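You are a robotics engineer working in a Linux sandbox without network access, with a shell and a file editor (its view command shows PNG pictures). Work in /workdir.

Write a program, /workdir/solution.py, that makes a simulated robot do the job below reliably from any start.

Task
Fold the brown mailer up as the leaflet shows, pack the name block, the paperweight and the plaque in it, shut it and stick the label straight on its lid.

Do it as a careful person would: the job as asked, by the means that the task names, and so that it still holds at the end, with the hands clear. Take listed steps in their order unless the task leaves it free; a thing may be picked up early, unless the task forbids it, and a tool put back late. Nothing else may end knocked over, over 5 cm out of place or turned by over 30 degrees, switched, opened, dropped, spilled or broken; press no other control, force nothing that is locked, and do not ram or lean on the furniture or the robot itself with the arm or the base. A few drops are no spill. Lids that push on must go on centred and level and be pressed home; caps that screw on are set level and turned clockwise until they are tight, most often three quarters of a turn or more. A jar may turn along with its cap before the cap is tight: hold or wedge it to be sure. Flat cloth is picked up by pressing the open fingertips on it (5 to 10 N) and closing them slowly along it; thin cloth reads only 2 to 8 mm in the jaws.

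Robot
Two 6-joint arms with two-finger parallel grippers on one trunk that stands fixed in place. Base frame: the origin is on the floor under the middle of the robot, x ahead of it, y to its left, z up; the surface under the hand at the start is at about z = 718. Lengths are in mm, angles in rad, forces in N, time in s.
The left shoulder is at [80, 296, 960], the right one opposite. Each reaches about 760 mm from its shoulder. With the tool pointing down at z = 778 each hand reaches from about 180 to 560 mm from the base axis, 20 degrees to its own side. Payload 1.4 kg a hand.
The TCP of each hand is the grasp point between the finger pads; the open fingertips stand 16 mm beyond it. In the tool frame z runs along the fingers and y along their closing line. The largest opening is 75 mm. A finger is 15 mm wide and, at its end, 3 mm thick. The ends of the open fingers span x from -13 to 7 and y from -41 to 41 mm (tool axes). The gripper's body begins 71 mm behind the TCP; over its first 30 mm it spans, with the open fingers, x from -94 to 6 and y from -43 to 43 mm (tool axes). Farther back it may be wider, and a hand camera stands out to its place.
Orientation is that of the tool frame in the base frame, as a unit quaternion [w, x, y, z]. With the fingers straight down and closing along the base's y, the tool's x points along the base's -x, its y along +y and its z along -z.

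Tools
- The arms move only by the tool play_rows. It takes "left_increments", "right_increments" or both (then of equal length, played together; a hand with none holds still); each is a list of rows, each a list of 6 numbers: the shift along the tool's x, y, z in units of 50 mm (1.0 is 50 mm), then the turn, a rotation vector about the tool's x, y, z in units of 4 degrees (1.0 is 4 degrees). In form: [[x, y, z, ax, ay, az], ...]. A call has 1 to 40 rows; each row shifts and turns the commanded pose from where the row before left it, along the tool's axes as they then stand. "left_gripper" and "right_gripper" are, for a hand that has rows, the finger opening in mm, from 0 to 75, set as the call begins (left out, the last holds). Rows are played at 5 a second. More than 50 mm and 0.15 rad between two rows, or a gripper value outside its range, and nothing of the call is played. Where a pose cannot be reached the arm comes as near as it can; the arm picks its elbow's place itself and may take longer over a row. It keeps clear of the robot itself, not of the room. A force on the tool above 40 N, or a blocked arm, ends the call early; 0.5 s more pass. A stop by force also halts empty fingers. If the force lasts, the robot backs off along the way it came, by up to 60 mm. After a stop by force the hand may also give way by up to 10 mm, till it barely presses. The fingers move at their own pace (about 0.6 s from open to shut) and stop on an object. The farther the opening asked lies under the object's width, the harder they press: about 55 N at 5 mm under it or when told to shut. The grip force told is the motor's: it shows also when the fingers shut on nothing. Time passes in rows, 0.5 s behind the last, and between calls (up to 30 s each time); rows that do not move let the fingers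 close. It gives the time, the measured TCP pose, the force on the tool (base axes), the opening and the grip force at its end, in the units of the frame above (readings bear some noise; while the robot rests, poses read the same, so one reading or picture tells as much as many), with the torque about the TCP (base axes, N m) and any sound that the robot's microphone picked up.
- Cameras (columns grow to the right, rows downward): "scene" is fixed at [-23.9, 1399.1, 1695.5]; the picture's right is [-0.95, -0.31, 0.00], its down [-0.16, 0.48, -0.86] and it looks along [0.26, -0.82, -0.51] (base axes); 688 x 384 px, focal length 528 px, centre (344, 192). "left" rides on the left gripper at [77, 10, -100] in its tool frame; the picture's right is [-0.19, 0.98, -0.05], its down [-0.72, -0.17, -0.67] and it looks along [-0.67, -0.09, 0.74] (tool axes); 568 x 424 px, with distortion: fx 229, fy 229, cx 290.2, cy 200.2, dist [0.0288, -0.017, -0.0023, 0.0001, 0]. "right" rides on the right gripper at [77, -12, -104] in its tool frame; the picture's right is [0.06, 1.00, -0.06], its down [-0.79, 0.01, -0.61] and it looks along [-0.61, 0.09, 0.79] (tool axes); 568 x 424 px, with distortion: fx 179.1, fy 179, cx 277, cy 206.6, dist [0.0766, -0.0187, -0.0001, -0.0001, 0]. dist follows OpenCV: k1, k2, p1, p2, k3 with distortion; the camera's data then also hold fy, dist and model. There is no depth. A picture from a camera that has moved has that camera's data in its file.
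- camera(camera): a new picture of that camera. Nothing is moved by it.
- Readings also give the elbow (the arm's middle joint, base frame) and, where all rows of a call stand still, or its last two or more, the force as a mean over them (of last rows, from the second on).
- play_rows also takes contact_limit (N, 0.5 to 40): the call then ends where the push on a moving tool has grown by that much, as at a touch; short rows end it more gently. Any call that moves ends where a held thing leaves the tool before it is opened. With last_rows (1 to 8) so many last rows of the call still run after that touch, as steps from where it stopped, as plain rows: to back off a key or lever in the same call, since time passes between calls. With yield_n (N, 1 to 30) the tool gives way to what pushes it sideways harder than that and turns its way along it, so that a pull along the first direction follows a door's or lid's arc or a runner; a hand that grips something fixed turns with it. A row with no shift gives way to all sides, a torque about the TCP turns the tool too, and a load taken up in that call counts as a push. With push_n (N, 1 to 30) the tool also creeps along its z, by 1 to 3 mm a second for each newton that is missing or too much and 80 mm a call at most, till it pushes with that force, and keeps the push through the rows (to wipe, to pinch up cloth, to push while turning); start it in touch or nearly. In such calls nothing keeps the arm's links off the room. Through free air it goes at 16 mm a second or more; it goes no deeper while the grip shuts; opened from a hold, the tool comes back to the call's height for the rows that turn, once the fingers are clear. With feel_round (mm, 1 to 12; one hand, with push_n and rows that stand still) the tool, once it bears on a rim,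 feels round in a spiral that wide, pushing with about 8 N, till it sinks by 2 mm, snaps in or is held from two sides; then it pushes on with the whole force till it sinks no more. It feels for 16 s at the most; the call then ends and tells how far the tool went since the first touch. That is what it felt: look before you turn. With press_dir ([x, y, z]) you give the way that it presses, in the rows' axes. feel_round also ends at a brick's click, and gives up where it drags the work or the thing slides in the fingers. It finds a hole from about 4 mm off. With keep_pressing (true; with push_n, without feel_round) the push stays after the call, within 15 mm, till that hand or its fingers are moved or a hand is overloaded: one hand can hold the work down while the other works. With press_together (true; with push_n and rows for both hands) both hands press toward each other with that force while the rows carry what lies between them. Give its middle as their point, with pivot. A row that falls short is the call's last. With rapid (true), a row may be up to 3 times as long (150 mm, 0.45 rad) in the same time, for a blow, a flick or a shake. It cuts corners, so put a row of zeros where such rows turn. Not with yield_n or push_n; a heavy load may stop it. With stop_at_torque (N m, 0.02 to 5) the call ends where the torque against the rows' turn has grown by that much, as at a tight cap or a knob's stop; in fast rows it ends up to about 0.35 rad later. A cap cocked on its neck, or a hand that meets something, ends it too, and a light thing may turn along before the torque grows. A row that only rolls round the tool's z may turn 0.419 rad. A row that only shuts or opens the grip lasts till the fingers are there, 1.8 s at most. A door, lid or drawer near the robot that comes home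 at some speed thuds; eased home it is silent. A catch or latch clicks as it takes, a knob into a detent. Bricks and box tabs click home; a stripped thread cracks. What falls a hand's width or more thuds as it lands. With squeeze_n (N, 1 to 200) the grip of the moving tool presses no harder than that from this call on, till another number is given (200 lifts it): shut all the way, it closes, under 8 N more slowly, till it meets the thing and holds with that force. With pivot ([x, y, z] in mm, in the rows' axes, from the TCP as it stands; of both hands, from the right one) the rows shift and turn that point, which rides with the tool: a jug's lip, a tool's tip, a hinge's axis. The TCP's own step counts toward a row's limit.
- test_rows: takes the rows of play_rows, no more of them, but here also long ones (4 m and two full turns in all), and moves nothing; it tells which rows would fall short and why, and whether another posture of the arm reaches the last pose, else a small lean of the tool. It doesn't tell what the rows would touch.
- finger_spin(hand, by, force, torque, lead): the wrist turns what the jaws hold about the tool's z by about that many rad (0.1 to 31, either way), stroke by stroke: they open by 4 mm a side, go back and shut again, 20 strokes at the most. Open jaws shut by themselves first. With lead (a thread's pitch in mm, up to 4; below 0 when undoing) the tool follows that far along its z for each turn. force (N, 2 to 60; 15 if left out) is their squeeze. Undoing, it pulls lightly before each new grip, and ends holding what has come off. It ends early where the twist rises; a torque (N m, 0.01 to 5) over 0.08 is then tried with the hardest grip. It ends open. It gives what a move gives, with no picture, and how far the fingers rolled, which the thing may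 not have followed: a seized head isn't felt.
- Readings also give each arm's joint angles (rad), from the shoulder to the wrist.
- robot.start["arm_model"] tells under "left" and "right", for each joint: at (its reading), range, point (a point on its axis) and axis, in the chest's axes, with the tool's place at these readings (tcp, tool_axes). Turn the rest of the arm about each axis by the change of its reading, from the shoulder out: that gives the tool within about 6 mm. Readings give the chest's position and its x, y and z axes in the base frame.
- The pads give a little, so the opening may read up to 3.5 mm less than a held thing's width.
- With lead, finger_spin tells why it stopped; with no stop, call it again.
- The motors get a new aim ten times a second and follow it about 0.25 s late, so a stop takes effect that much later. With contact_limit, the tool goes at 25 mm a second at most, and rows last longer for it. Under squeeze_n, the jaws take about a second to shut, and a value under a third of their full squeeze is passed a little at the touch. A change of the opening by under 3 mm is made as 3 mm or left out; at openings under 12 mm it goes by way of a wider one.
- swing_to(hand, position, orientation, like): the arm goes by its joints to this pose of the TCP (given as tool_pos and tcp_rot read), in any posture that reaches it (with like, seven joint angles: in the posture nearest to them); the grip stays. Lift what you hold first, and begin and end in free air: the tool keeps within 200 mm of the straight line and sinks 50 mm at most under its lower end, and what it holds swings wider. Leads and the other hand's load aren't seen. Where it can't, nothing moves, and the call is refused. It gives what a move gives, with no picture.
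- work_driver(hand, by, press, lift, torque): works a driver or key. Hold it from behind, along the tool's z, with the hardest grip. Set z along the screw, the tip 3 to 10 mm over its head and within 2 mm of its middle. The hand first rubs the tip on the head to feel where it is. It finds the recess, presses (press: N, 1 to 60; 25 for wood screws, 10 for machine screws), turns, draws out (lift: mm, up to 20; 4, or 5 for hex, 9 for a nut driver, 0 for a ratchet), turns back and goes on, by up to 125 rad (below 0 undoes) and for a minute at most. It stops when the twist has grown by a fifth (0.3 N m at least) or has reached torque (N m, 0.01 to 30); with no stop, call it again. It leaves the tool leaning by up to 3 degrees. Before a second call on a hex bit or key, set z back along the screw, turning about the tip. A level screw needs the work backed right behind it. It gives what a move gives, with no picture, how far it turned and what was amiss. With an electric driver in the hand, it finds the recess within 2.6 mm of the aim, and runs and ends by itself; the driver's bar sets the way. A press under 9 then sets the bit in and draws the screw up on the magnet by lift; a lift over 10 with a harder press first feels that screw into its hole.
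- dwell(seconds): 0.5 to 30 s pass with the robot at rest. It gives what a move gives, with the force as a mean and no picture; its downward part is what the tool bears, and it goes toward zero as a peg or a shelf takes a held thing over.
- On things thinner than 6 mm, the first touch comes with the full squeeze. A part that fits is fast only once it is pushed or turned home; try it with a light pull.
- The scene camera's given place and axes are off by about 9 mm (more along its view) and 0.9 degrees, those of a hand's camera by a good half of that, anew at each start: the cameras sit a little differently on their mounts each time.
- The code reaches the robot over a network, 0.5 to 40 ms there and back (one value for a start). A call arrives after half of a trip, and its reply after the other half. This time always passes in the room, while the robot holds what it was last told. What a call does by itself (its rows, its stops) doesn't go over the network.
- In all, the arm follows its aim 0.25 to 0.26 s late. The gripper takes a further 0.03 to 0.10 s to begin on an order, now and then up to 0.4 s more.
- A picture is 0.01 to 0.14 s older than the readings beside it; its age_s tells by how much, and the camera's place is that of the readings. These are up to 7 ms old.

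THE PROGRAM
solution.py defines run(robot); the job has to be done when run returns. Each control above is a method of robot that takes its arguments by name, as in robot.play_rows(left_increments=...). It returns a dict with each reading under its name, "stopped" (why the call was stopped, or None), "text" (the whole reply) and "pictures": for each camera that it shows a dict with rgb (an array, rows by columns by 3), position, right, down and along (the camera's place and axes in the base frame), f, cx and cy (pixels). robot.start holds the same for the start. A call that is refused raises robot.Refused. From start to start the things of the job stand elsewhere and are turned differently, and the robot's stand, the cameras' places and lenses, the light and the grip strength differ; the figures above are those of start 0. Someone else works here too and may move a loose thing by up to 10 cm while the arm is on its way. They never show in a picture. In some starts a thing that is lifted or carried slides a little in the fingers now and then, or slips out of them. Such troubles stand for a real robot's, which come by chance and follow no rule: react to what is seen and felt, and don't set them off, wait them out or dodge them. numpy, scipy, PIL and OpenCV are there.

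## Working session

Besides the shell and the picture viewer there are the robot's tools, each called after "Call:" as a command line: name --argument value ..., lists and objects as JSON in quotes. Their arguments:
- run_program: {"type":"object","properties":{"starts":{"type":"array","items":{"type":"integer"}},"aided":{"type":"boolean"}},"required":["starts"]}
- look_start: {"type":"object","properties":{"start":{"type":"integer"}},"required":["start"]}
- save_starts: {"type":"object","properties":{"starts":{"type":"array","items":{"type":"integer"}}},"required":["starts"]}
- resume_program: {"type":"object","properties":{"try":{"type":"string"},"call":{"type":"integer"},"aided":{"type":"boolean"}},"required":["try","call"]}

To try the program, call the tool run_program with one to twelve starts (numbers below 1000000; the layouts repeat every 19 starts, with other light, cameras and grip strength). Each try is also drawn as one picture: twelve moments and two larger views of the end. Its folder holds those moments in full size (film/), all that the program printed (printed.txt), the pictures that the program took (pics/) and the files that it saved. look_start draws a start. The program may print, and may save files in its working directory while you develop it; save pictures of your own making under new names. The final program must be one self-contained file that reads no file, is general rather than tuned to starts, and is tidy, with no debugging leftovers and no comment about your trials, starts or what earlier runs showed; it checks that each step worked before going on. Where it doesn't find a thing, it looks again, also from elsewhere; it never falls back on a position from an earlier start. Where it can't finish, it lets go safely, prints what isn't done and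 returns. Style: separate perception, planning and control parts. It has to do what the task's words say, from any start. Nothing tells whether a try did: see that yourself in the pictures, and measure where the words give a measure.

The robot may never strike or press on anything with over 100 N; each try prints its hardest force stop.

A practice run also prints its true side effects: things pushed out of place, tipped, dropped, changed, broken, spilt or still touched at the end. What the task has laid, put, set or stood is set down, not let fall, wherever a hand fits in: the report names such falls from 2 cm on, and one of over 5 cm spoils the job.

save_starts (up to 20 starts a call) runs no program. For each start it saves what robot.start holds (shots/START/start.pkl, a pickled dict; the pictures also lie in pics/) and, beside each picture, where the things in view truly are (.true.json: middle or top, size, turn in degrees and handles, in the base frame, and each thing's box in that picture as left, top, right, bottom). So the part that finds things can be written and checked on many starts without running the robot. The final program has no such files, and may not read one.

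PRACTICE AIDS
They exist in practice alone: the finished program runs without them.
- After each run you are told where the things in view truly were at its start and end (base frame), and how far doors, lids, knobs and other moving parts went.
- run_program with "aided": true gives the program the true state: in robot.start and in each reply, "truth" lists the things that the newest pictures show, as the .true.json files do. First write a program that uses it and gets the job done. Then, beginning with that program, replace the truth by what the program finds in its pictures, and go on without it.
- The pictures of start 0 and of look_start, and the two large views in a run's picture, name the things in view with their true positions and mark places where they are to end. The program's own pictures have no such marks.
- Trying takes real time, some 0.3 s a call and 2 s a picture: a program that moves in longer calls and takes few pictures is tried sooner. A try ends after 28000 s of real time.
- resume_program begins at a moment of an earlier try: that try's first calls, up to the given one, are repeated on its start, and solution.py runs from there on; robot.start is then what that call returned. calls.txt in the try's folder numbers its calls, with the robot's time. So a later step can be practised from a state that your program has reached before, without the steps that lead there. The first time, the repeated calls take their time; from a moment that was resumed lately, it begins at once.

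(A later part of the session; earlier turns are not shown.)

```bash
cd /workdir && cat src/hands.py src/steps.py src/mailer.py
```

```text
from motion import *

# ======================================================================================================
# Control: looking round, and working in a thing's frame
# ======================================================================================================

SURVEY_JOINTS = ((-.25, -.1, 1.85, 1.42), (-.25, -.25, 1.85, 1.15), (.7, -.25, 1.85, 1.15), (.45, .15, 1.55, 1.42),
                 (-.9, -.1, 1.85, 1.3), (.1, .3, 1.3, 1.2), (.9, .1, 1.6, 1.4), (-1.4, -.1, 1.85, 1.3))
TABLE_FRICTION, SOFTNESS = .58, .25
CAMERA_PLACE = np.array([77, 0, -102.])


def azimuth_to_shoulder(hand, point):
    return np.arctan2(*(SHOULDER[hand] - point)[1::-1]) / DEG


def aimed_at(target, distance, R, aim=22):
    """The pose in which a tool's camera has the target clear of the fingers."""
    return frame(R, target - R @ (CAMERA_PLACE + distance * turn(1, -aim * DEG)[:, 2]))


class Eyes:
    """Takes the hands' cameras to where they see what is needed."""

    def __init__(self, arms, scene):
        self.arms, self.scene, self.belief = arms, scene, scene.belief

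    def within_reach(self, hand, poses, berth=20):
        q, margin = inverse(hand, poses)
        arm = balls(hand, q, 75)
        return (margin > .12) & (clearance(*arm, self.scene.obstacles()) > berth) & (
            apart(arm, self.arms.balls(OTHER[hand])) > 15 + berth)

    def look_at(self, hand, target, distance, azimuth=None, lean=0):
        """A picture of the target, from as near to that side as the arm allows."""
        azimuth = azimuth_to_shoulder(hand, target) if azimuth is None else azimuth
        choices = sorted(product(range(-120, 121, 20), (0, 15, 30, 45), (0, -35, 35, -70, 70), (1, 1.25, 1.6)),
                         key=lambda c: abs(c[0]) + 1.5 * abs(c[1] - lean) + abs(c[2]) / 2 + 150 * c[3])
        poses = np.array([aimed_at(target, distance * farther, leaning(azimuth + swing, by, azimuth + swing + roll))
                          for swing, by, roll, farther in choices])
        possible = self.within_reach(hand, poses)
        if not possible.any():
            return None
        self.arms.travel(hand, poses[possible.argmax()], 75)
        return self.arms.view(hand)

    def look_round(self, postures):
        views = []
        for azimuth, *pitches in postures:
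            for hand in HANDS:
                self.arms.travel(hand, forward(hand, np.array([-SIDE[hand] * azimuth, *pitches, 0, 0]))[0], 75)
                views.append(self.arms.view(hand))
                self.belief.see_fingertips(views[-1])
        return views

    def survey(self):
        """Finds everything on the table."""
        views = []
        for postures, enough in ((SURVEY_JOINTS[:4], 1), (SURVEY_JOINTS[4:], .7), (SURVEY_JOINTS[2:6], 0)):
            views += self.look_round(postures)
            first = self.belief.discover_mailer(views[4:])
            if first is None:
                continue
            for view in reversed(views):
                if view is not first:
                    self.belief.refind_mailer(view, 50)
            if self.scene.find_fixtures(views, enough):
                self.calibrate()
                self.scene.find_fixtures(views, 0)
                if all([self.scene.find_item(name, views) for name in ITEMS]):
                    return
        raise Setback('the mailer, the label or a thing to be packed is nowhere to be seen')

    def calibrate(self):
        """Learns the arms' errors from pictures of the flat blank in postures that differ widely."""
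        random, middle = np.random.default_rng(0), apply(self.belief.box, (0, 50, 0))
        for hand in HANDS:
            self.arms.park(OTHER[hand])
            home = azimuth_to_shoulder(hand, middle)
            poses = np.array([aimed_at(middle + random.normal(0, 40, 3) * [1, 1, 0], random.uniform(190, 280),
                                       leaning(*random.uniform((-80, 0, -90), (80, 50, 90)) + [home, 0, home]))
                              for _ in range(400)])
            poses = poses[self.within_reach(hand, poses, 45)]
            q = inverse(hand, poses)[0]
            chosen = [norm(q - q.mean(0)).argmin()]
            while len(chosen) < 6:
                chosen.append(norm(q[:, None] - q[chosen]).min(1).argmax())
            for i in sorted(chosen, key=lambda i: q[i, 5]):
                self.arms.travel(hand, poses[i], 75)
                view = self.arms.view(hand)
                self.belief.see_fingertips(view)
                self.belief.see_mailer(view)

    def glance(self, hand):
        if not self.belief.confirm_mailer(self.arms.view(hand)):
            raise Setback('the mailer has moved')

    def views_of(self, target, distance):
        """Pictures from both sides and from the front, as far as the arms can get them."""
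        views = []
        for hand in sorted(HANDS, key=self.arms.is_parked):
            for azimuth in (150, 95):
                try:
                    self.arms.park(OTHER[hand])
                    views.append(self.look_at(hand, target, distance, azimuth * SIDE[hand], 15))
                except Setback:
                    self.arms.synchronise()
        return [view for view in views if view]

    def inspect(self, intent):
        """Measures the mailer's place and folds anew."""
        self.arms.synchronise()
        self.scene.intent = intent
        meant = self.scene.meant_shape()
        for doubt in (1, 2, 3):
            views = self.views_of(apply(level(meant[:3], self.belief.table), (0, 20, 40)), 210 + 50 * doubt)
            if views and self.belief.track_mailer(views, meant, doubt):
                self.scene.intent = {}
                return
        raise Setback('the mailer cannot be made out')

    def locate_item(self, name):
        """Finds an item anew: where it last was, or else anywhere."""
        for postures in (SURVEY_JOINTS[:4], SURVEY_JOINTS, ()):
            spot = level(self.scene.items[name], self.belief.table)[:3, 3]
            hand = min(HANDS, key=lambda hand: norm(SHOULDER[hand] - spot))
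            self.arms.park(OTHER[hand])
            view = self.look_at(hand, spot, 240)
            if view and self.spot_item(name, view, 130, .45) is not None:
                return
            self.scene.find_item(name, self.look_round(postures))
        raise Setback(f'the {name} is nowhere to be seen')

    def spot_label(self, hand, T, azimuth):
        """The label's frame, if it lies near T; else None."""
        for distance, swing in ((190, 0), (240, 50), (240, -50)):
            view = self.look_at(hand, T[:3, 3], distance, azimuth + swing)
            if view:
                found, share = measure_label(self.belief, view, T)
                if share > .7:
                    return found
        return None

    def locate_label(self, hand):
        found = self.spot_label(hand, self.scene.label_frame, self.scene.feeder[2] - 90)
        if found is None:
            raise Setback('there is no label on the feeder')
        self.scene.feeder = place_of(found)

    def spot_item(self, name, view, reach, enough):
        """An item's frame as seen from the hand's present posture, or None."""
        item, steps, places = ITEMS[name], np.arange(-reach, reach + 1, 8), [self.scene.items[name]]
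        if self.scene.find_item(name, [view], places[0][:2] + grid(steps, steps)):
            places += [self.scene.items[name] + swing * Z for swing in range(0, 720 // item.corner_count, 30)]
        T, share = measure_item(self.belief, view, item, places)
        self.scene.items[name] = place_of(T) if share > enough else places[0]
        return T if share > enough else None


class Hand:
    """One hand at work in a thing's frame, which a mirror of -1 turns left for right."""

    def __init__(self, eyes, name, mirror=1, partner=None, origin=None):
        self.eyes, self.arms, self.name, self.mirror, self.partner = eyes, eyes.arms, name, mirror, partner
        self.origin = eyes.belief.box if origin is None else origin
        self.gripping = self.engaged = False
        self.earlier_clicks = self.arms.clicks

    @property
    def angles(self):
        return self.eyes.belief.angles if self.mirror > 0 else swap_sides(self.eyes.belief.angles)

    def reach(self, key, gap=None):
        self.arms.travel(self.name, placed(key, self.origin, self.mirror).pose, gap)
        self.engaged = True

    def look(self):
        self.eyes.glance(self.name)
        self.origin = self.eyes.belief.box

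    def go(self, *keys, gap=None, braced=False, **options):
        """With braced, the partner takes up most of the sideways force."""
        stops = [{self.name: placed(key, self.origin, self.mirror)} for key in keys]
        if braced:
            holding = self.arms.goal[self.partner]
            for stop in stops:
                stop[self.partner] = Key(holding.pose, holding.force * Z - stop[self.name].force * [.7, .7, 0])
        if gap is not None:
            options[self.name + '_gripper'] = gap
            self.gripping &= gap == 0
        self.arms.play(stops or [{self.name: self.arms.goal[self.name]}], **options)

    def grip(self, squeeze, least, most):
        self.gripping = True
        self.go(gap=0, hold=5, squeeze_n=squeeze)
        self.expect(least <= self.arms.reading[self.name].gap <= most, 'the fingers missed their hold')

    def holds(self):
        return self.gripping and self.arms.reading[self.name].gap > 10

    def release(self, gap):
        self.arms.loads.pop(self.name, None)
        self.go(gap=gap, hold=3)

    def drag(self, path):
        """Takes the mailer along a path of places: carried if it is gripped, else slid under the fingers."""
        held = self.arms.goal[self.name]
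        poses = level(path, 2 * self.gripping) @ inv(level(path[0], 0)) @ held.pose
        tips = apply(poses, [fingertip(side * self.arms.reading[self.name].gap / 2) for side in (-1, 1)])
        friction = TABLE_FRICTION * -held.force[2] * unit(np.gradient(tips, axis=0)).mean(1)
        rise = 0
        for some in np.array_split(range(len(path)), len(path) // 5 + 1):
            self.arms.play([{self.name: Key(shift(0, 0, rise) @ poses[i], held.force + friction[i])} for i in some])
            self.expect(norm(self.miss()) < 25, 'the mailer is stuck')
            rise += 0 if self.gripping else self.excess()

    def wait(self, seconds):
        self.arms.call('dwell', seconds=seconds)

    def heard_click(self):
        return self.arms.clicks > self.earlier_clicks

    def miss(self):
        """From where the fingertips should be to where they are."""
        return apply(self.arms.pose(self.name), fingertip()) - apply(self.arms.goal[self.name].pose, fingertip())

    def excess(self):
        """How much higher the hand should be, to press no harder than it is meant to."""
        return np.clip((self.arms.reading[self.name].force + self.arms.goal[self.name].force)[2] * SOFTNESS, -4, 4)

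    def feel_height(self):
        self.origin = shift(0, 0, self.excess()) @ self.origin

    def settle(self, axis):
        """Takes the work to be where it has drawn the fingers to, along one of its axes."""
        direction = self.origin[:3, :3] @ axis
        self.origin = shift(*direction * np.clip(self.miss() @ direction, -6, 6)) @ self.origin

    @staticmethod
    def expect(condition, trouble):
        if not condition:
            raise Setback(trouble)

    def leave(self):
        if self.engaged:
            self.engaged = False
            T = self.arms.goal[self.name].pose
            self.arms.play([{self.name: Key(T)}])
            if self.gripping:
                self.release(min(self.arms.reading[self.name].gap + 20, 75))
            self.arms.play([{self.name: Key(shift(0, 0, up) @ T @ shift(0, 0, -back))}
                            for up, back in ((5, 0), (30, 5), (35, 30))], squeeze_n=200)


class ItemHand(Hand):
    """A hand on its way to a loose item."""

    def __init__(self, eyes, name, item, place):
        super().__init__(eyes, name, origin=level(place, eyes.belief.table))
        self.item, self.planned = item, place

    def look(self):
        seen = self.eyes.spot_item(self.item, self.arms.view(self.name), 32, .68)
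        if seen is None:
            return
        change = place_of(seen) - self.planned
        change[2] = wrap(change[2], 180) * (ITEMS[self.item].corner_count == 4)
        self.expect(norm(change) < 25, f'the {self.item} has moved')
        self.origin = level(self.planned + change, seen[2, 3])


class LabelHand(Hand):
    """A hand on its way to the label feeder."""

    def __init__(self, eyes, name):
        super().__init__(eyes, name, origin=eyes.scene.label_frame)

    def look(self):
        T, share = measure_label(self.eyes.belief, self.arms.view(self.name), self.origin)
        if share > .6:
            self.origin = level(place_of(T), T[2, 3])
from loads import *

# ======================================================================================================
# Planning: the steps of the job, and the ways in which each can be done
# ======================================================================================================

Step = namedtuple('Step', 'name subject least result ways')
Handle = namedtuple('Handle', 'role drag')
# For each item: its spot in the mailer, the closing direction, the lean, and the cameras' sides with tilts.
PACKING = {'name block': ((-20, 24), -90, 20, ((-1, 0), (-1, 15), (1, 15), (1, 30), (-1, 30))),
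           'paperweight': ((43, -3), -90, 10, ((1, 0), (1, 15), (-1, 15), (-1, 25))),
           'plaque': ((-22, -17), 0, 0, ((-1, 30), (-1, 38)))}


class Role:
    """What one hand does in a step; risk tells how far that is from the preferred way to do it."""

    def __init__(self, hand, mirror, action, *arguments, risk=0):
        self.hand, self.mirror, self.action, self.arguments, self.risk = hand, mirror, action, arguments, risk

    def act(self, actor):
        self.action(actor, *self.arguments)


def roles(hand, mirror, action, *choices):
    """An action with every combination of its arguments, which are listed from the preferred one on."""
    return [Role(hand, mirror, action, *(value for _, value in picks), risk=sum(rank for rank, _ in picks))
            for picks in product(*map(enumerate, choices))]


def risk_of(way):
    return sum(role.risk for role in way)


def wall_ways(action, point, leans, force):
    """One hand works on the front or the back wall while the other pins the floor down."""
    ways = []
    for hand, mirror in product(HANDS, (1, -1)):
        holders = [role for camera in (1, -1) for role in roles(
            OTHER[hand], mirror, pin, [point], [across(-90, lean, camera, tilt) for lean, tilt in leans], [force])]
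        ways += product(roles(hand, mirror, action, (0, 15, 30)), holders)
    return ways


def side_steps(hand):
    """The steps for the side of the mailer that this hand has before it."""
    mirror, other = -SIDE[hand], OTHER[hand]
    pinning = [(25, 0)], [leaning(toward, lean, toward) for toward, lean in (
        (-15, 35), (-35, 35), (0, 35), (-15, 22), (-50, 25))], [16], [50]
    on_floor = roles(other, -mirror, pin, *pinning)
    on_front = roles(other, -mirror, grip_wall, [(50, -53.5, 27)], [leaning(0, lean, 0) for lean in (45, 35, 55)], [9])
    upright = roles(other, -mirror, pin_upright, (35, 25), *pinning) if hand == 'right' else on_floor

    def step(name, least, result, action, choices, holders, subject=None):
        least, result = ({f'{hand} {part}': angle for part, angle in folds.items()} for folds in (least, result))
        return Step(name.format(hand), subject, least, result, list(product(roles(hand, mirror, action, *choices),
                                                                            holders)))

    rolling = step('roll the {} side in', {'outer': 85, 'inner': 85},
                   dict.fromkeys(('outer', 'top', 'inner', 'front ear', 'back ear'), 90),
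                   fold_side, ((0, 15), (28, 20)), upright, 'tabs')
    rolling.result.update(front=90, back=90)
    return ([step(f'fold the {{}} {end} ear', {f'{end} ear': 66}, {f'{end} ear': 85}, fold_ear,
                  ([end], [leaning(toward, 49, camera + roll) for roll in (0, 20)]), on_floor)
             for end, toward, camera in (('front', -10, -125), ('back', -30, -133))],
            [step('raise the {} side', {'outer': 22}, {'outer': 38}, raise_side, ((0, 15), (50, 44, 38)), on_floor)],
            [rolling],
            [step('bend the {} wing', {'wing': 35}, {'wing': 55}, bend_wing, [(50, 65)], on_front),
             step('crimp the {} wing', {'wing': 84}, {'wing': 92}, crimp_wing, [(65, 55)], on_front)])


def packing_step(name):
    spot, toward, lean, styles = PACKING[name]
    return Step(f'pack the {name}', name, {}, {},
                [(Role(hand, 1, set_down, item_grasp(name, toward, *style), np.r_[spot, HALF_CARD], lean),)
                 for hand, style in product(HANDS, styles)])


def parking_roles(name):
    return [Role(hand, 1, set_down, item_grasp(name, toward, 1, tilt), np.zeros(3), 0, risk=abs(tilt) / 15)
            for tilt, toward, hand in product((0, 20, 40, 55, -15, -30), (90, 0), HANDS)
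            if toward or ITEMS[name].size[0] < 60]


def label_hold(role):
    """The hand, swing and camera side with which a role holds the label."""
    return role.hand, *role.arguments[:2]


def label_steps(peelings):
    def pressers(hand, action):
        return [Role(hand, 1, action, leaning(toward, lean, toward))
                for lean, toward in product((30, 45), 90 + SIDE[hand] * np.array([90, 55, 120]))]

    layers = [Role(hand, 1, lay_label, swing, camera, slope, risk=(abs(swing) + slope) / 10)
              for (hand, swing, camera), slope in product(peelings, (42, 52))]
    holders = {hand: pressers(OTHER[hand], press_label) for hand in HANDS}
    return [Step('stick the label on', 'label', {}, {},
                 [(holder, layer) for layer in layers for holder in holders[layer.hand]]),
            Step('press the label down', 'glue', {}, {},
                 [(role,) for hand in HANDS for role in pressers(hand, smooth_label)])]


def job_steps(peelings):
    """All steps in their order, given the roles by which the label can be had from its feeder."""
    walls = [Step('pry the front wall up', None, {'front': 11}, {'front': 20},
                  wall_ways(pry_front, (40, 30), list(product((-20, -8), (0, 20, 40))), 22)),
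             Step('fold the back wall', None, {'back': 68},
                  {'back': 85, 'lid': -18, 'right back ear': -12, 'left back ear': -12},
                  wall_ways(fold_back, (10, -38), list(product([16], (0, 15, 30))), 20)),
             Step('fold the front wall', None, {'front': 72},
                  {'front': 85, 'right front ear': -16, 'left front ear': -16},
                  wall_ways(fold_front, (40, 14), list(product((0, -6, 6), (20, 35, 50))), 18))]
    ears, outsides, insides, wings = (right + left for right, left in zip(side_steps('right'), side_steps('left')))
    tuck_ways = [way for hand in HANDS for way in product(
        roles(hand, -SIDE[hand], bend_tuck, (45, 60)),
        roles(OTHER[hand], SIDE[hand], grip_wall, [(50, -53.5, 27)], [leaning(0, lean, 0) for lean in (45, 55)], [9]))]
    return [*walls, *ears, *outsides, *insides, *map(packing_step, PACKING), *wings,
            Step('bend the tuck flap', None, {'tuck': 45}, {'tuck': 58, 'lid': -10}, tuck_ways),
            Step('shut the lid', None, {'lid': 85}, {'lid': 92, 'tuck': 88},
                 [(role,) for hand in HANDS for role in roles(hand, -SIDE[hand], shut_lid, (15, 30))]),
            *label_steps(peelings)]


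def handles(angles):
    """The holds by which one hand can move the mailer; drag tells how hard they make it to turn on the spot."""
    def pressing(point, towards, drag, gap=75):
        return [Handle(role, drag) for hand, mirror in product(HANDS, (1, -1)) for role in roles(
            hand, mirror, pin, [point], [leaning(toward, lean, toward) for lean in (12, 32) for toward in towards],
            [19], [gap])]

    if angles['lid'] > 60:
        return pressing((0, 0, 55), (0, -45, -90, 45), 350)
    if angles['front'] > 60:
        return [Handle(role, 0) for hand, mirror in product(HANDS, (1, -1)) for role in roles(
            hand, mirror, grip_wall, [apply(panel_frame('front', angles), (30, -81, 0))],
            [across(-90, 92 - angles['front'], 1, tilt) for tilt in (0, 20, 40)], [0])]
    y, gap = (-10, 60) if angles['back'] > 40 else (0, 64)
    holds = pressing((176, y), (0, 25, -25, 180), 110, gap) + pressing((115, y * 1.4), (0, 25, -25, 180), 120, gap)
    if angles['back'] + angles['lid'] < 5:
        holds += pressing((0, 81), (90, 65, -65, -90), 250) + pressing((0, 236), (90, 70, -70, -90), 180)
        holds += pressing((0, 0), (0, 45, -45), 350)
    return holds
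from arm import *

# ======================================================================================================
# Model of the mailer: origin in the middle of its floor, x to its right, y toward its lid
# ======================================================================================================

HALF_CARD = 1.5
Panel = namedtuple('Panel', 'parent hinge outward outline')


def cut_panels():
    def mirrored(outline):
        return [(-x, y) for x, y in outline[::-1]]

    middle = {
        'floor': (None, 0, [(88, -53.5), (88, 53.5)]),
        'front': ('floor', -53.5, [(4, -97), (8, -99.5), (10.5, -103.5), (11, -107.5), (85, -107.5),
                                   (85, -53.5)]),
        'back': ('floor', 53.5, [(85, 53.5), (85, 108.5), (77, 108.5)]),
        'lid': ('back', 108.5, [(77, 108.5), (77, 204), (77, 212), (72.5, 212)]),
        'tuck': ('lid', 212, [(72.5, 212), (71.7, 240), (69, 249.7), (62.2, 257), (52, 260.5)])}
    ear = [(85, 56.5), (130, 56.5), (133.5, 59.5), (133.5, 90.6), (109, 104), (85, 106)]
    sides = {
        'front ear': ('front', 85, [(x, -y) for x, y in ear[::-1]]),
        'back ear': ('back', 85, ear),
        'wing': ('lid', 77, [(77, 110), (84, 112), (96, 119.3), (108, 130.7), (122.3, 154.5), (122.3, 189),
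                             (77, 205)]),
        'outer': ('floor', 88, [(88, -54.5), (143, -54.5), (143, -50.5), (143, 50.5), (143, 54.5),
                                (88, 54.5)]),
        'top': ('outer', 143, [(143, -50.5), (150, -50.5), (150, 50.5), (143, 50.5)]),
        'inner': ('top', 150, [(150, -50.5), (202, -47.5), (202, -36), (204.5, -34), (204.5, -20), (202, -18),
                               (202, 18), (204.5, 20), (204.5, 34), (202, 36), (202, 47.5), (150, 50.5)])}
    panels = {name: Panel(parent, y * Y, np.sign(y) * Y, np.array(half + mirrored(half)))
              for name, (parent, y, half) in middle.items()}
    for (side, sign), (name, (parent, x, outline)) in product((('right ', 1), ('left ', -1)), sides.items()):
        panels[side + name] = Panel(side + parent if parent in sides else parent, sign * x * X, sign * X,
                                    np.array(outline if sign > 0 else mirrored(outline), float))
    return panels


PANELS = cut_panels()
NAMES = list(PANELS)
HINGES = NAMES[1:]
SLOTS = [np.array([(78.5, 16), (78.5, 38), (83.5, 38), (83.5, 16)])[::i * j] * (i, j)
         for i, j in product((1, -1), repeat=2)]


def draw_blank():
    sheet = np.zeros((800, 880), np.uint8)
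    for number, panel in enumerate(PANELS.values()):
        cv2.fillPoly(sheet, [np.round((panel.outline + [220, 120]) * 2).astype(np.int32)], number + 1)
    return sheet.astype(np.int8) - 1


BLANK = draw_blank()


def panel_at(x, y):
    """The number of the panel at points of the flat blank, or -1."""
    return BLANK[(2 * y + 240.5).clip(0, 799).astype(int), (2 * x + 440.5).clip(0, 879).astype(int)]


def hangs_on(name, hinge):
    return name is not None and (name == hinge or hangs_on(PANELS[name].parent, hinge))


def panel_frames(box, angles):
    """For each panel, the frame that takes its points from the flat blank to where the folds put them."""
    frames = {'floor': box}
    for name in HINGES:
        parent, hinge, (x, y, _), _ = PANELS[name]
        fold = np.eye(4)
        fold[:3, :3] = rot(np.array([y, -x, 0]) * angles.get(name, 0) * DEG)
        fold[:3, 3] = hinge - fold[:3, :3] @ hinge
        frames[name] = frames[parent] @ fold
    return np.array(list(frames.values()))


def panel_frame(name, angles):
    return panel_frames(np.eye(4), angles)[NAMES.index(name)]


def folded(frames, numbers, points):
    return np.einsum('nij,nj->ni', frames[numbers, :3, :3], points) + frames[numbers, :3, 3]


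def panel_solids(box, angles):
    return [solid(T, np.r_[panel.outline.min(0), -HALF_CARD], np.r_[panel.outline.max(0), HALF_CARD])
            for T, panel in zip(panel_frames(box, angles), PANELS.values())]


def sample_edges(step=5):
    """Points along the panels' borders: panel, place, outward normal, and the panel beyond (or -1)."""
    samples = []
    for number, panel in enumerate(PANELS.values()):
        for outline in [panel.outline] + ([] if panel.parent else SLOTS):
            corners = np.c_[outline, np.zeros(len(outline))]
            for a, b in zip(corners, np.roll(corners, -1, 0)):
                count = max(1, int(norm(b - a) / step - 1)) if norm(b - a) >= 7 else 0
                samples += [(number, (a + b) / 2 + unit(b - a) * step * (i - (count - 1) / 2),
                             np.cross(unit(b - a), Z)) for i in range(count)]
    numbers, points, normals = map(np.array, zip(*samples))
    return numbers, points, normals, panel_at(*(points + normals).T[:2])


def sample_faces(step=12):
    points = grid(np.arange(-198, 200, step), np.arange(-102, 260, step), [0]).reshape(-1, 3)
    numbers = panel_at(*points.T[:2])
    return numbers[numbers >= 0], points[numbers >= 0]


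EDGE_PANEL, EDGE_POINT, EDGE_NORMAL, EDGE_BEYOND = sample_edges()
FACE_PANEL, FACE_POINT = sample_faces()
MOVED_BY = np.array([[hangs_on(name, hinge) for hinge in HINGES] for name in NAMES])


def rolled_in(angles):
    """The hinges that are locked at right angles, since a side has been rolled in over its ears."""
    return {name for side in HANDS
            if angles[f'{side} outer'] > 78 and angles[f'{side} top'] + angles[f'{side} inner'] > 160
            for name in HINGES if name in ('front', 'back') or name.startswith(side) and 'wing' not in name}


def swap_sides(angles):
    """The folds of the mailer's mirror image."""
    def twin(name):
        side, _, part = name.partition(' ')
        return f'{OTHER[side]} {part}' if part else name

    return {twin(name): angle for name, angle in angles.items()}
```

```bash
cd /workdir && cat src/job.py src/motion.py tools/devjob.py
```

```text
from planner import *

# ======================================================================================================
# The job
# ======================================================================================================

MOST_TRIES, MOST_TURNS = 6, 16


class Job:
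    def __init__(self, robot):
        self.belief = Belief()
        self.scene = Scene(self.belief)
        self.arms = Arms(robot, self.belief, self.scene.obstacles)
        self.eyes = Eyes(self.arms, self.scene)
        self.planner = Planner(self.scene)
        self.peelings, self.steps = {}, job_steps({})
        self.tried, self.intent, self.label_hold = Counter(), {}, None

    def do(self):
        self.arms.synchronise()
        self.eyes.survey()
        self.peelings = self.planner.peelings()
        self.steps = job_steps(self.peelings)
        while self.steps:
            self.complete(self.steps[0])
            del self.steps[0]

    def complete(self, step):
        """Works at a step, and looks at the outcome, until it is done."""
        self.tried.clear()
        troubles, went_through = set(), False
        for _ in range(MOST_TURNS):
            tries = sum(self.tried[way] for way in step.ways)
            if self.achieved(step, tries, went_through):
                return
            if tries == MOST_TRIES:
                break
            self.intent = {}
            try:
                went_through |= self.advance(step)
            except Setback as setback:
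                troubles.add(str(setback))
            self.eyes.inspect(self.intent)
        raise Setback(f'could not {step.name}: {"; ".join(troubles) or "it does not stay as it should"}')

    def achieved(self, step, tries, went_through):
        """Folds are judged by the eye, more leniently after some tries; a subject also by the hand."""
        leniency = 1 - .02 * max(tries - 1, 0)
        return (all(self.belief.angles[name] >= least * leniency for name, least in step.least.items())
                and (went_through or not step.subject or step.subject == 'tabs' and tries > 2))

    def advance(self, step):
        """Does a step and gives True, or else does the first thing that has to be done before it."""
        ways = [way for way in step.ways if not self.label_hold or label_hold(way[-1]) == self.label_hold]
        way = self.planner.best_way(ways, self.tried)
        if way is None:
            self.move_mailer()
            return False
        if self.clear_for(way, self.belief.state[PLACE][None], step.subject):
            return False
        if step.subject in ITEMS:
            return self.pack(step)
        self.tried[way] += 1
        self.intent = step.result
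        (self.stick_label if step.subject == 'label' else self.fold)(way)
        return True

    @contextmanager
    def hands_for(self, way):
        """The hands for a way's roles; at the end they let go and draw back, whatever has happened."""
        hands = [Hand(self.eyes, role.hand, role.mirror, OTHER[role.hand]) for role in way]
        self.arms.park(OTHER[way[-1].hand])
        with ExitStack() as leaving:
            for hand in reversed(hands):
                leaving.callback(hand.leave)
            yield hands

    def fold(self, way):
        with self.hands_for(way) as hands:
            for role, hand in zip(way[::-1], hands[::-1]):
                role.act(hand)

    def move_mailer(self):
        path = self.planner.itinerary(self.steps)[0]
        number, role, path = self.planner.best_handle(path, self.tried, self.arms.loads)
        if not self.clear_for([role], path):
            self.tried[number] += 1
            with self.hands_for([role]) as (hand,):
                role.act(hand)
                self.intent = {'place': path[-1]}
                hand.drag(path)

    def clear_for(self, way, path, but=None):
        """Puts the loose things aside that lie in the way. Tells whether there were any."""
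        names = [name for name in self.planner.items_in_the_way(way, path) if name != but]
        if names:
            self.eyes.locate_item(names[0])
            self.put_aside(names[0], self.planner.itinerary(self.steps))
        return bool(names)

    def put_aside(self, wanted, paths, packers=None):
        """Puts an item out of the way; or, if its neighbours leave no room to get at it, one of them."""
        items = self.scene.items
        for name in sorted(items, key=lambda name: norm((items[name] - items[wanted])[:2])):
            plan = self.planner.best_parking(name, packers or [role for role, in packing_step(name).ways], paths)
            if plan:
                putter, old_place, new_place = plan
                self.carry(name, putter, old_place, level(new_place, self.belief.table))
                items[name] = new_place
                return
            packers = None
        raise Setback(f'the {wanted} is out of reach')

    def pack(self, step):
        """Puts an item into the mailer and gives True, or else puts it where a hand can get it for that."""
        name, eases = step.subject, self.planner.way_eases(step.ways, self.belief.angles, self.belief.box[None])
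        packers = [role for (role,), ease in zip(step.ways, eases) if ease > 0]
        self.eyes.locate_item(name)
        if not self.scene.in_mailer(name):
            pick = self.planner.best_pick(name, packers)
            if pick is None:
                self.put_aside(name, [self.belief.state[PLACE][None]], packers)
                return False
            self.tried[pick[:1]] += 1
            self.carry(name, *pick, self.belief.box)
        del self.scene.items[name]
        return True

    def carry(self, name, putter, place, destination):
        """Takes an item to its destination; if that fails, it goes back to where it lay."""
        grasp, hand = putter.arguments[0], ItemHand(self.eyes, putter.hand, name, place)
        self.arms.park(OTHER[hand.name])
        source = hand.origin
        try:
            pick_up(hand, grasp)
            self.arms.loads[hand.name] = apply(inv(grasp.key.pose), corners(ITEMS[name].size))
            self.scene.held, hand.origin = name, destination
            putter.act(hand)
        except Setback:
            if hand.holds():
                self.arms.synchronise()
                hand.origin = source
                set_down(hand, grasp, np.zeros(3), 0)
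            if self.scene.held:
                self.scene.items[name] = place_of(self.arms.pose(hand.name))
            raise
        finally:
            self.scene.held = None
            self.arms.loads.clear()
            hand.leave()

    def stick_label(self, way):
        pressing, laying = way
        with self.hands_for(way) as (presser, layer):
            if not self.label_hold:
                self.take_label(label_hold(laying))
            laying.act(layer)
            self.label_hold, self.arms.loads = None, {}
            with suppress(Setback):
                pressing.act(presser)
            let_label_go(layer, *laying.arguments)
            layer.leave()
        self.check_label(presser.name)

    def take_label(self, hold):
        hand, *style = hold
        self.eyes.locate_label(hand)
        self.peelings[hold].act(LabelHand(self.eyes, hand))
        self.label_hold = hold
        self.arms.loads[hand] = apply(inv(label_key(-27, 0, 0, *style).pose), corners(LABEL_SIZE))

    def check_label(self, hand):
        meant = self.belief.box @ shift(*LABEL_SPOT)
        self.arms.park(OTHER[hand])
        found = self.eyes.spot_label(hand, meant, azimuth_to_shoulder(hand, meant[:3, 3]))
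        if found is None or abs(place_of(inv(meant) @ found)[2]) > 10:
            raise Setback('the label does not lie straight on the lid')


def run(robot):
    job = Job(robot)
    try:
        job.do()
    except Setback as setback:
        print(f'Stopped: {setback}. Not done: {", ".join(step.name for step in job.steps)}.')
    for hand in HANDS:
        with suppress(Setback):
            job.arms.park(hand)
from route import *

# ======================================================================================================
# Control: moving the arms
# ======================================================================================================

Key = namedtuple('Key', 'pose force', defaults=[np.zeros(3)])
PARKED = {hand: forward(hand, np.array([.25 * SIDE[hand], -.25, 1.85, 1.3, 0, 0]))[0] for hand in HANDS}


def placed(key, origin, mirror):
    """A key that was given in a thing's frame (or in each of many), in the robot's."""
    T = origin * [mirror, 1, 1, 1]
    return Key(T @ key.pose * [1, mirror, 1, 1], T[..., :3, :3] @ key.force)


def between(a, b, share):
    return Key(blend(a.pose, b.pose, share), a.force + share * (b.force - a.force))


def subdivide(start, stops, step, turning):
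    """Puts enough keys between the stops, each a dict by hand, for all hands to move in small steps."""
    rows = []
    for stop in stops:
        count = 1 + int(max(max(norm(key.pose[:3, 3] - start[hand].pose[:3, 3]) / step,
                                norm(rotvec(key.pose[:3, :3] @ start[hand].pose[:3, :3].T)) / turning
                                + norm(key.force - start[hand].force) / 8) for hand, key in stop.items()))
        rows += [{hand: between(start[hand], key, (i + 1) / count) for hand, key in stop.items()}
                 for i in range(count)]
        start = stop
    return rows


class Arms:
    """Takes the tools to true poses, with forces at the fingertips."""

    def __init__(self, robot, belief, obstacles):
        self.robot, self.belief = robot, belief
        self.reading = {hand: Reading(robot.start, hand) for hand in HANDS}
        self.obstacles = obstacles
        self.command, self.goal, self.lag, self.loads = {}, {}, {}, {}
        self.clicks = 0
        self.rebase()

    def call(self, control, **arguments):
        try:
            reply = getattr(self.robot, control)(**arguments)
        except self.robot.Refused as refusal:
            raise Setback(f'the robot refused: {refusal}') from refusal
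        self.clicks += reply['text'].count('click')
        if 'clock' in reply:
            self.reading = {hand: Reading(reply, hand) for hand in HANDS}
        return reply

    def pose(self, hand):
        return self.belief.tool(self.reading[hand])

    def balls(self, hand):
        return balls(hand, inverse(hand, self.pose(hand))[0], self.reading[hand].gap)

    def view(self, hand):
        return View(self.call('camera', camera=hand)['pictures'][hand], self.reading[hand])

    def rebase(self):
        for hand, reading in self.reading.items():
            self.command[hand], self.goal[hand] = Key(reading.pose), Key(self.pose(hand))
            self.lag[hand] = reading.joints, np.zeros(6)

    def synchronise(self):
        """Rows are relative; one absolute move makes the commanded poses exactly known."""
        for hand, (T, _) in self.command.items():
            self.call('swing_to', hand=hand, position=T[:3, 3].tolist(),
                      orientation=np.roll(Rotation.from_matrix(T[:3, :3]).as_quat(), 1).tolist())

    def order(self, hand, key):
        """The pose to command for a key, allowing for the arm's errors, softness and friction."""
        q = self.belief.joints_for(hand, key.pose)
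        before, lag = self.lag[hand]
        self.lag[hand] = q, np.clip(lag + 1.5 * (q - before), -JOINT_LAG, JOINT_LAG)
        q = loaded(hand, q, key.force) + self.lag[hand][1]
        return Key(forward(hand, np.clip(q, LIMITS[0] + .01, LIMITS[1] - .01))[0])

    def send(self, rows, options):
        increments = {hand + '_increments': [] for hand in rows[0]}
        for row in rows:
            for hand, key in row.items():
                move = inv(self.command[hand].pose) @ key.pose
                increments[hand + '_increments'].append(
                    np.r_[move[:3, 3] / 50, rotvec(move[:3, :3]) / (4 * DEG)].tolist())
            self.command.update(row)
        return self.call('play_rows', **increments, **options)

    def play(self, stops, step=25, hold=0, **options):
        """Moves through stops, each a dict of keys by hand, and rests for some rows at the last.

        It goes on after a harmless stop: card that leaves the fingers, or a peak in a force that was meant."""
        hands = list(stops[0])
        peaks = 2 * any(stop[hand].force.any() for stop in [self.goal, *stops] for hand in hands)
        rows = [{hand: self.order(hand, key) for hand, key in row.items()}
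                for row in subdivide(self.goal, stops + stops[-1:] * hold, step, .12)]
        self.goal.update(stops[-1])
        while rows := subdivide(self.command, rows, 49, .145):
            reply = self.send(rows[:40], options)
            if not reply['stopped'] and 'short by' not in reply['text']:
                rows = rows[40:]
                continue
            stop = re.search(r'row (\d+).*(held thing|the force)', reply['text'])
            peaks -= bool(stop) and stop[2] == 'the force'
            if not stop or peaks < 0 or any(hand in self.loads for hand in hands):
                self.rebase()
                raise Setback(f'a move ended early ({reply["stopped"] or "out of reach"})')
            rows = rows[min(int(stop[1]), len(rows)) - 1:]
            self.command.update(rows[0])
            self.synchronise()

    def travel(self, hand, T, gap=None):
        """Goes to a pose on a way that keeps the arm and its load clear of everything."""
        other_arm, solids = self.balls(OTHER[hand]), self.obstacles()
        gap = None if hand in self.loads else gap
        grip = {} if gap is None else {hand + '_gripper': gap}
        if grip and gap < self.reading[hand].gap - 10:
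            self.play([{hand: self.goal[hand]}], **grip)

        def room(q):
            arm = balls(hand, q, self.reading[hand].gap if gap is None else gap)
            least = np.minimum(clearance(*arm, solids), apart(arm, other_arm) - 10)
            if hand in self.loads:
                least = np.minimum(least, clearance(apply(forward(hand, q)[0], self.loads[hand]), 0, solids))
            return least

        for berth in (20, 8):
            path = find_route(inverse(hand, self.goal[hand].pose)[0], inverse(hand, T)[0], room, berth)
            if path is not None:
                poses = forward(hand, resample(path, joint_distance(path[1:], path[:-1]), 24))[0]
                return self.play([{hand: Key(pose)} for pose in poses[1:]], 45, **grip)
        raise Setback(f'no free way for the {hand} hand')

    def is_parked(self, hand):
        return np.allclose(PARKED[hand], self.goal[hand].pose)

    def park(self, hand):
        if not self.is_parked(hand):
            self.travel(hand, PARKED[hand], 75)
"""development only: runs the job with logging; AID replaces the inspection's result by the truth"""
import sys; sys.path.insert(0,'/workdir/tools')
from harness import *
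from job import *
import traceback
I=lambda p:str(np.round(p).astype(int).tolist()).replace(' ','')
AB={n:''.join(w[0] for w in n.split()) for n in HINGES}
def true_frame(t): return level([*t['centre'][:2],t['yaw']],t['centre'][2])
def main(robot,AID=False,resume=None,until=None,patch=None,most=None,split=()):
    spy=Spy(robot); job=Job(spy); b=spy.belief=job.belief; eyes,arms,sc=job.eyes,job.arms,job.scene; D={'G':np.eye(4),'last':{}}; t0=time.time(); out=[]
    def tangles(): return {n:spy.truth[n]['now'] for n in HINGES if n in spy.truth}
    def tbox(): return D['G']@true_frame(spy.truth['brown mailer'])
    def err():
        if 'brown mailer' not in spy.truth: return ''
        e=place_of(inv(tbox())@b.box); a=tangles()
        return f"err{I(np.r_[e,b.box[2,3]-tbox()[2,3]])} "+' '.join(f'{AB[n]}{b.angles[n]-a[n]:+.0f}' for n in a if abs(b.angles[n]-a[n])>(9 if n[-3:] in('top','ner') else 5))
    def state():
        a=tangles() or b.angles; m=spy.truth.get('brown mailer'); o=' '.join(f'{AB[n]}{v:.0f}' for n,v in a.items() if abs(v-D['last'].get(n,0))>1.5); D['last'].update({n:v for n,v in a.items() if abs(v-D['last'].get(n,0))>1.5})
        return (I([*m['centre'][:2],m['yaw']])+(f" tilt{m['tilt']}" if m['tilt'] else '') if m else I(b.state[PLACE]))+' '+o
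    def wrapm(obj,name,pre=None,post=None):
        f=getattr(obj,name)
        def g(*a,**k):
            if pre: pre(*a,**k)
            try: r=f(*a,**k)
            except Setback as e:
                if not hasattr(e,'seen'): e.seen=1; spy.log('!!',spy.n,str(e)[:60],'@',' '.join(f'{x.name}:{x.lineno}' for x in traceback.extract_tb(e.__traceback__)[1:] if x.name not in('g','act','go','play'))); out.append(f'!{spy.n} {str(e)[:40]}')
                raise
            if post: post(r,*a,**k)
            return r
        setattr(obj,name,g)
    def tag(t): return lambda *a,**k: setattr(spy,'tag',t+' '+job.steps[0].name)
    def truth_in():
        T=tbox(); b.reset(PLACE,place_of(T),(1.5,1.5,.5))
        for n,v in tangles().items(): b.reset([FOLDS[HINGES.index(n)]],v,1 if abs(v)>1 else .1)
    def inspected(r,*a,**k):
        e='' if AID else err()
        if AID: truth_in()
        spy.log('  =',spy.n,f"t{spy.r['clock']:.0f}",state(),e)
    def surveyed(r):
        if 'brown mailer' in spy.truth: D['G']=b.box@inv(true_frame(spy.truth['brown mailer']))
        spy.log('survey',spy.n,state(),I(b.state[PLACE]),'feeder',I(sc.feeder),*[n[:3]+I(p)+ierr(n) for n,p in sc.items.items()])
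    def ierr(n):
        if n not in spy.truth: return ''
        e=sc.items[n]-place_of(D['G']@true_frame(spy.truth[n])); e[2]=wrap(e[2],180)*(n!='paperweight'); return 'e'+I(e)
    def inbox(n):
        if n not in spy.truth: return ''
        T=inv(true_frame(spy.truth['brown mailer']))@true_frame(spy.truth[n]); return f"{n[:3]}{I(np.r_[T[:3,3],place_of(T)[2],spy.truth[n]['tilt']])}"
    def save(step):
        pickle.dump((b.state,b.covariance,{k:v for k,v in vars(sc).items() if k!='belief'},{k:getattr(arms,k) for k in('command','goal','lag')},len(job.steps),D,spy.truth,spy.n),open(f'at{spy.n}.pkl','wb'))
        spy.log('STEP',23-len(job.steps),step.name,'@',spy.n); out.append(f'{23-len(job.steps)}')
        if until and until in step.name: raise KeyboardInterrupt
    def desc(way): return ' + '.join(f"{r.hand[0]}{r.mirror:+d} {r.action.__name__}{[a for a in r.arguments if np.isscalar(a)]} r{r.risk}" for r in way)
    wrapm(eyes,'inspect',tag('inspect'),inspected); wrapm(eyes,'survey',tag('survey'),surveyed)
    wrapm(eyes,'glance',tag('glance'),lambda r,h:spy.log('   glance',spy.n,h[0],err()))
    os.makedirs('meant',exist_ok=True); wrapm(b,'track_mailer',lambda v,m,d:pickle.dump(m,open('meant/%04d.pkl'%spy.n,'wb')),lambda r,v,m,d:r or spy.log('!!',spy.n,'lost',d,len(v)))
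    wrapm(eyes,'locate_item',tag('item')); wrapm(eyes,'locate_label',tag('label'))
    wrapm(eyes,'spot_item',None,lambda r,n,*a:spy.log('   spot',spy.n,n,r is not None,I(sc.items[n]),ierr(n)))
    wrapm(job,'complete',save); wrapm(job,'advance'); wrapm(job,'fold',lambda w:(spy.log('  fold',spy.n,desc(w)),out.append('.')))
    wrapm(eyes,'spot_label',None,lambda r,h,T,a:spy.log('   label',spy.n,r is not None and I(np.r_[place_of(inv(T)@r),r[2,3]-T[2,3]])))
    wrapm(job,'stick_label',lambda w:spy.log('  label',spy.n,desc(w)))
    wrapm(job,'carry',lambda n,p,pl,d:spy.log('  carry',spy.n,n,p.hand[0],I(pl),'>',I(place_of(d))),lambda r,n,*a:spy.log('   put',spy.n,inbox(n)))
    wrapm(job.planner,'best_handle',None,lambda r,p,t,b:(spy.log('  move',spy.n,desc([r[1]]),I(r[1].arguments[0]),I(r[2][-1]),f'{len(r[2])}/{len(p)}'),out.append('m')))
    def after(name,kw):
        m=spy.truth.get('brown mailer'); M=inv(tbox()) if m else inv(b.box); a=tangles(); o=''
        for h in HANDS:
            if h+'_increments' in kw:
                r=Reading(spy.r,h); tip=apply(M@b.tool(r),fingertip()); o+=f" {h[0]}{I(tip)} d{I(tip-apply(M@arms.goal[h].pose,fingertip()))} F{I(M[:3,:3]@r.force)} g{r.gap:.0f}"+(f"/{spy.r[h+'_gripper_force']:.0f}" if abs(spy.r[h+'_gripper_force'])>1.5 and r.gap>.8 else '')
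        cur={**a,**({'x':m['centre'][0],'y':m['centre'][1],'yaw':m['yaw'],'tilt':m['tilt']} if m else {})}; L=D.setdefault('fine',{})
        ch={n:v for n,v in cur.items() if abs(v-L.get(n,0))>1.5}; L.update(ch)
        print(spy.n,name[:2],o,*[f'{AB.get(n,n)}{v:.0f}' for n,v in ch.items()],file=fine,flush=True)
    fine=open('fine.txt','w'); spy.after=after
    if most:
        import job as J; J.MOST_TRIES=most
    play0=arms.play
    def play(stops,step=25,hold=0,**o):
        names=[f.name for f in traceback.extract_stack()]
        if not any(n in split for n in names[-3:]): return play0(stops,step,hold,**o)
        k=max(1,len(stops)//4)
        for i in range(0,len(stops),k): play0(stops[i:i+k],step,hold*(i+k>=len(stops)),**o)
    arms.play=play
    if patch: patch(job,spy,locals())
    try:
        if resume:
            st,cov,scv,av,n,D0,tr,spy.n=pickle.load(open('/workdir/runs/'+resume+'.pkl','rb')); b.state,b.covariance=st,cov; vars(sc).update(scv); vars(arms).update(av); D.update(D0); spy.truth={**tr,**spy.truth}
            job.peelings=job.planner.peelings(); job.steps=job_steps(job.peelings)[-n-(int(resume[:3])<108):]
            while job.steps: job.complete(job.steps[0]); del job.steps[0]
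        else: job.do()
        job.steps=[Step('end',*[0]*4)]; out.append('DONE')
    except Setback as e: out.append(f'STOP {e}')
    except KeyboardInterrupt: pass
    except Exception: spy.log(traceback.format_exc()); out.append('CRASH '+traceback.format_exc()[-300:])
    for h in HANDS:
        with suppress(Setback): arms.park(h)
    D['last']={}; end=' '.join([state(),*map(inbox,[*ITEMS,'label'])]); spy.log('END',' '.join(out),end,f"n{spy.n} sim{spy.r['clock']:.0f} real{time.time()-t0:.0f}")
```

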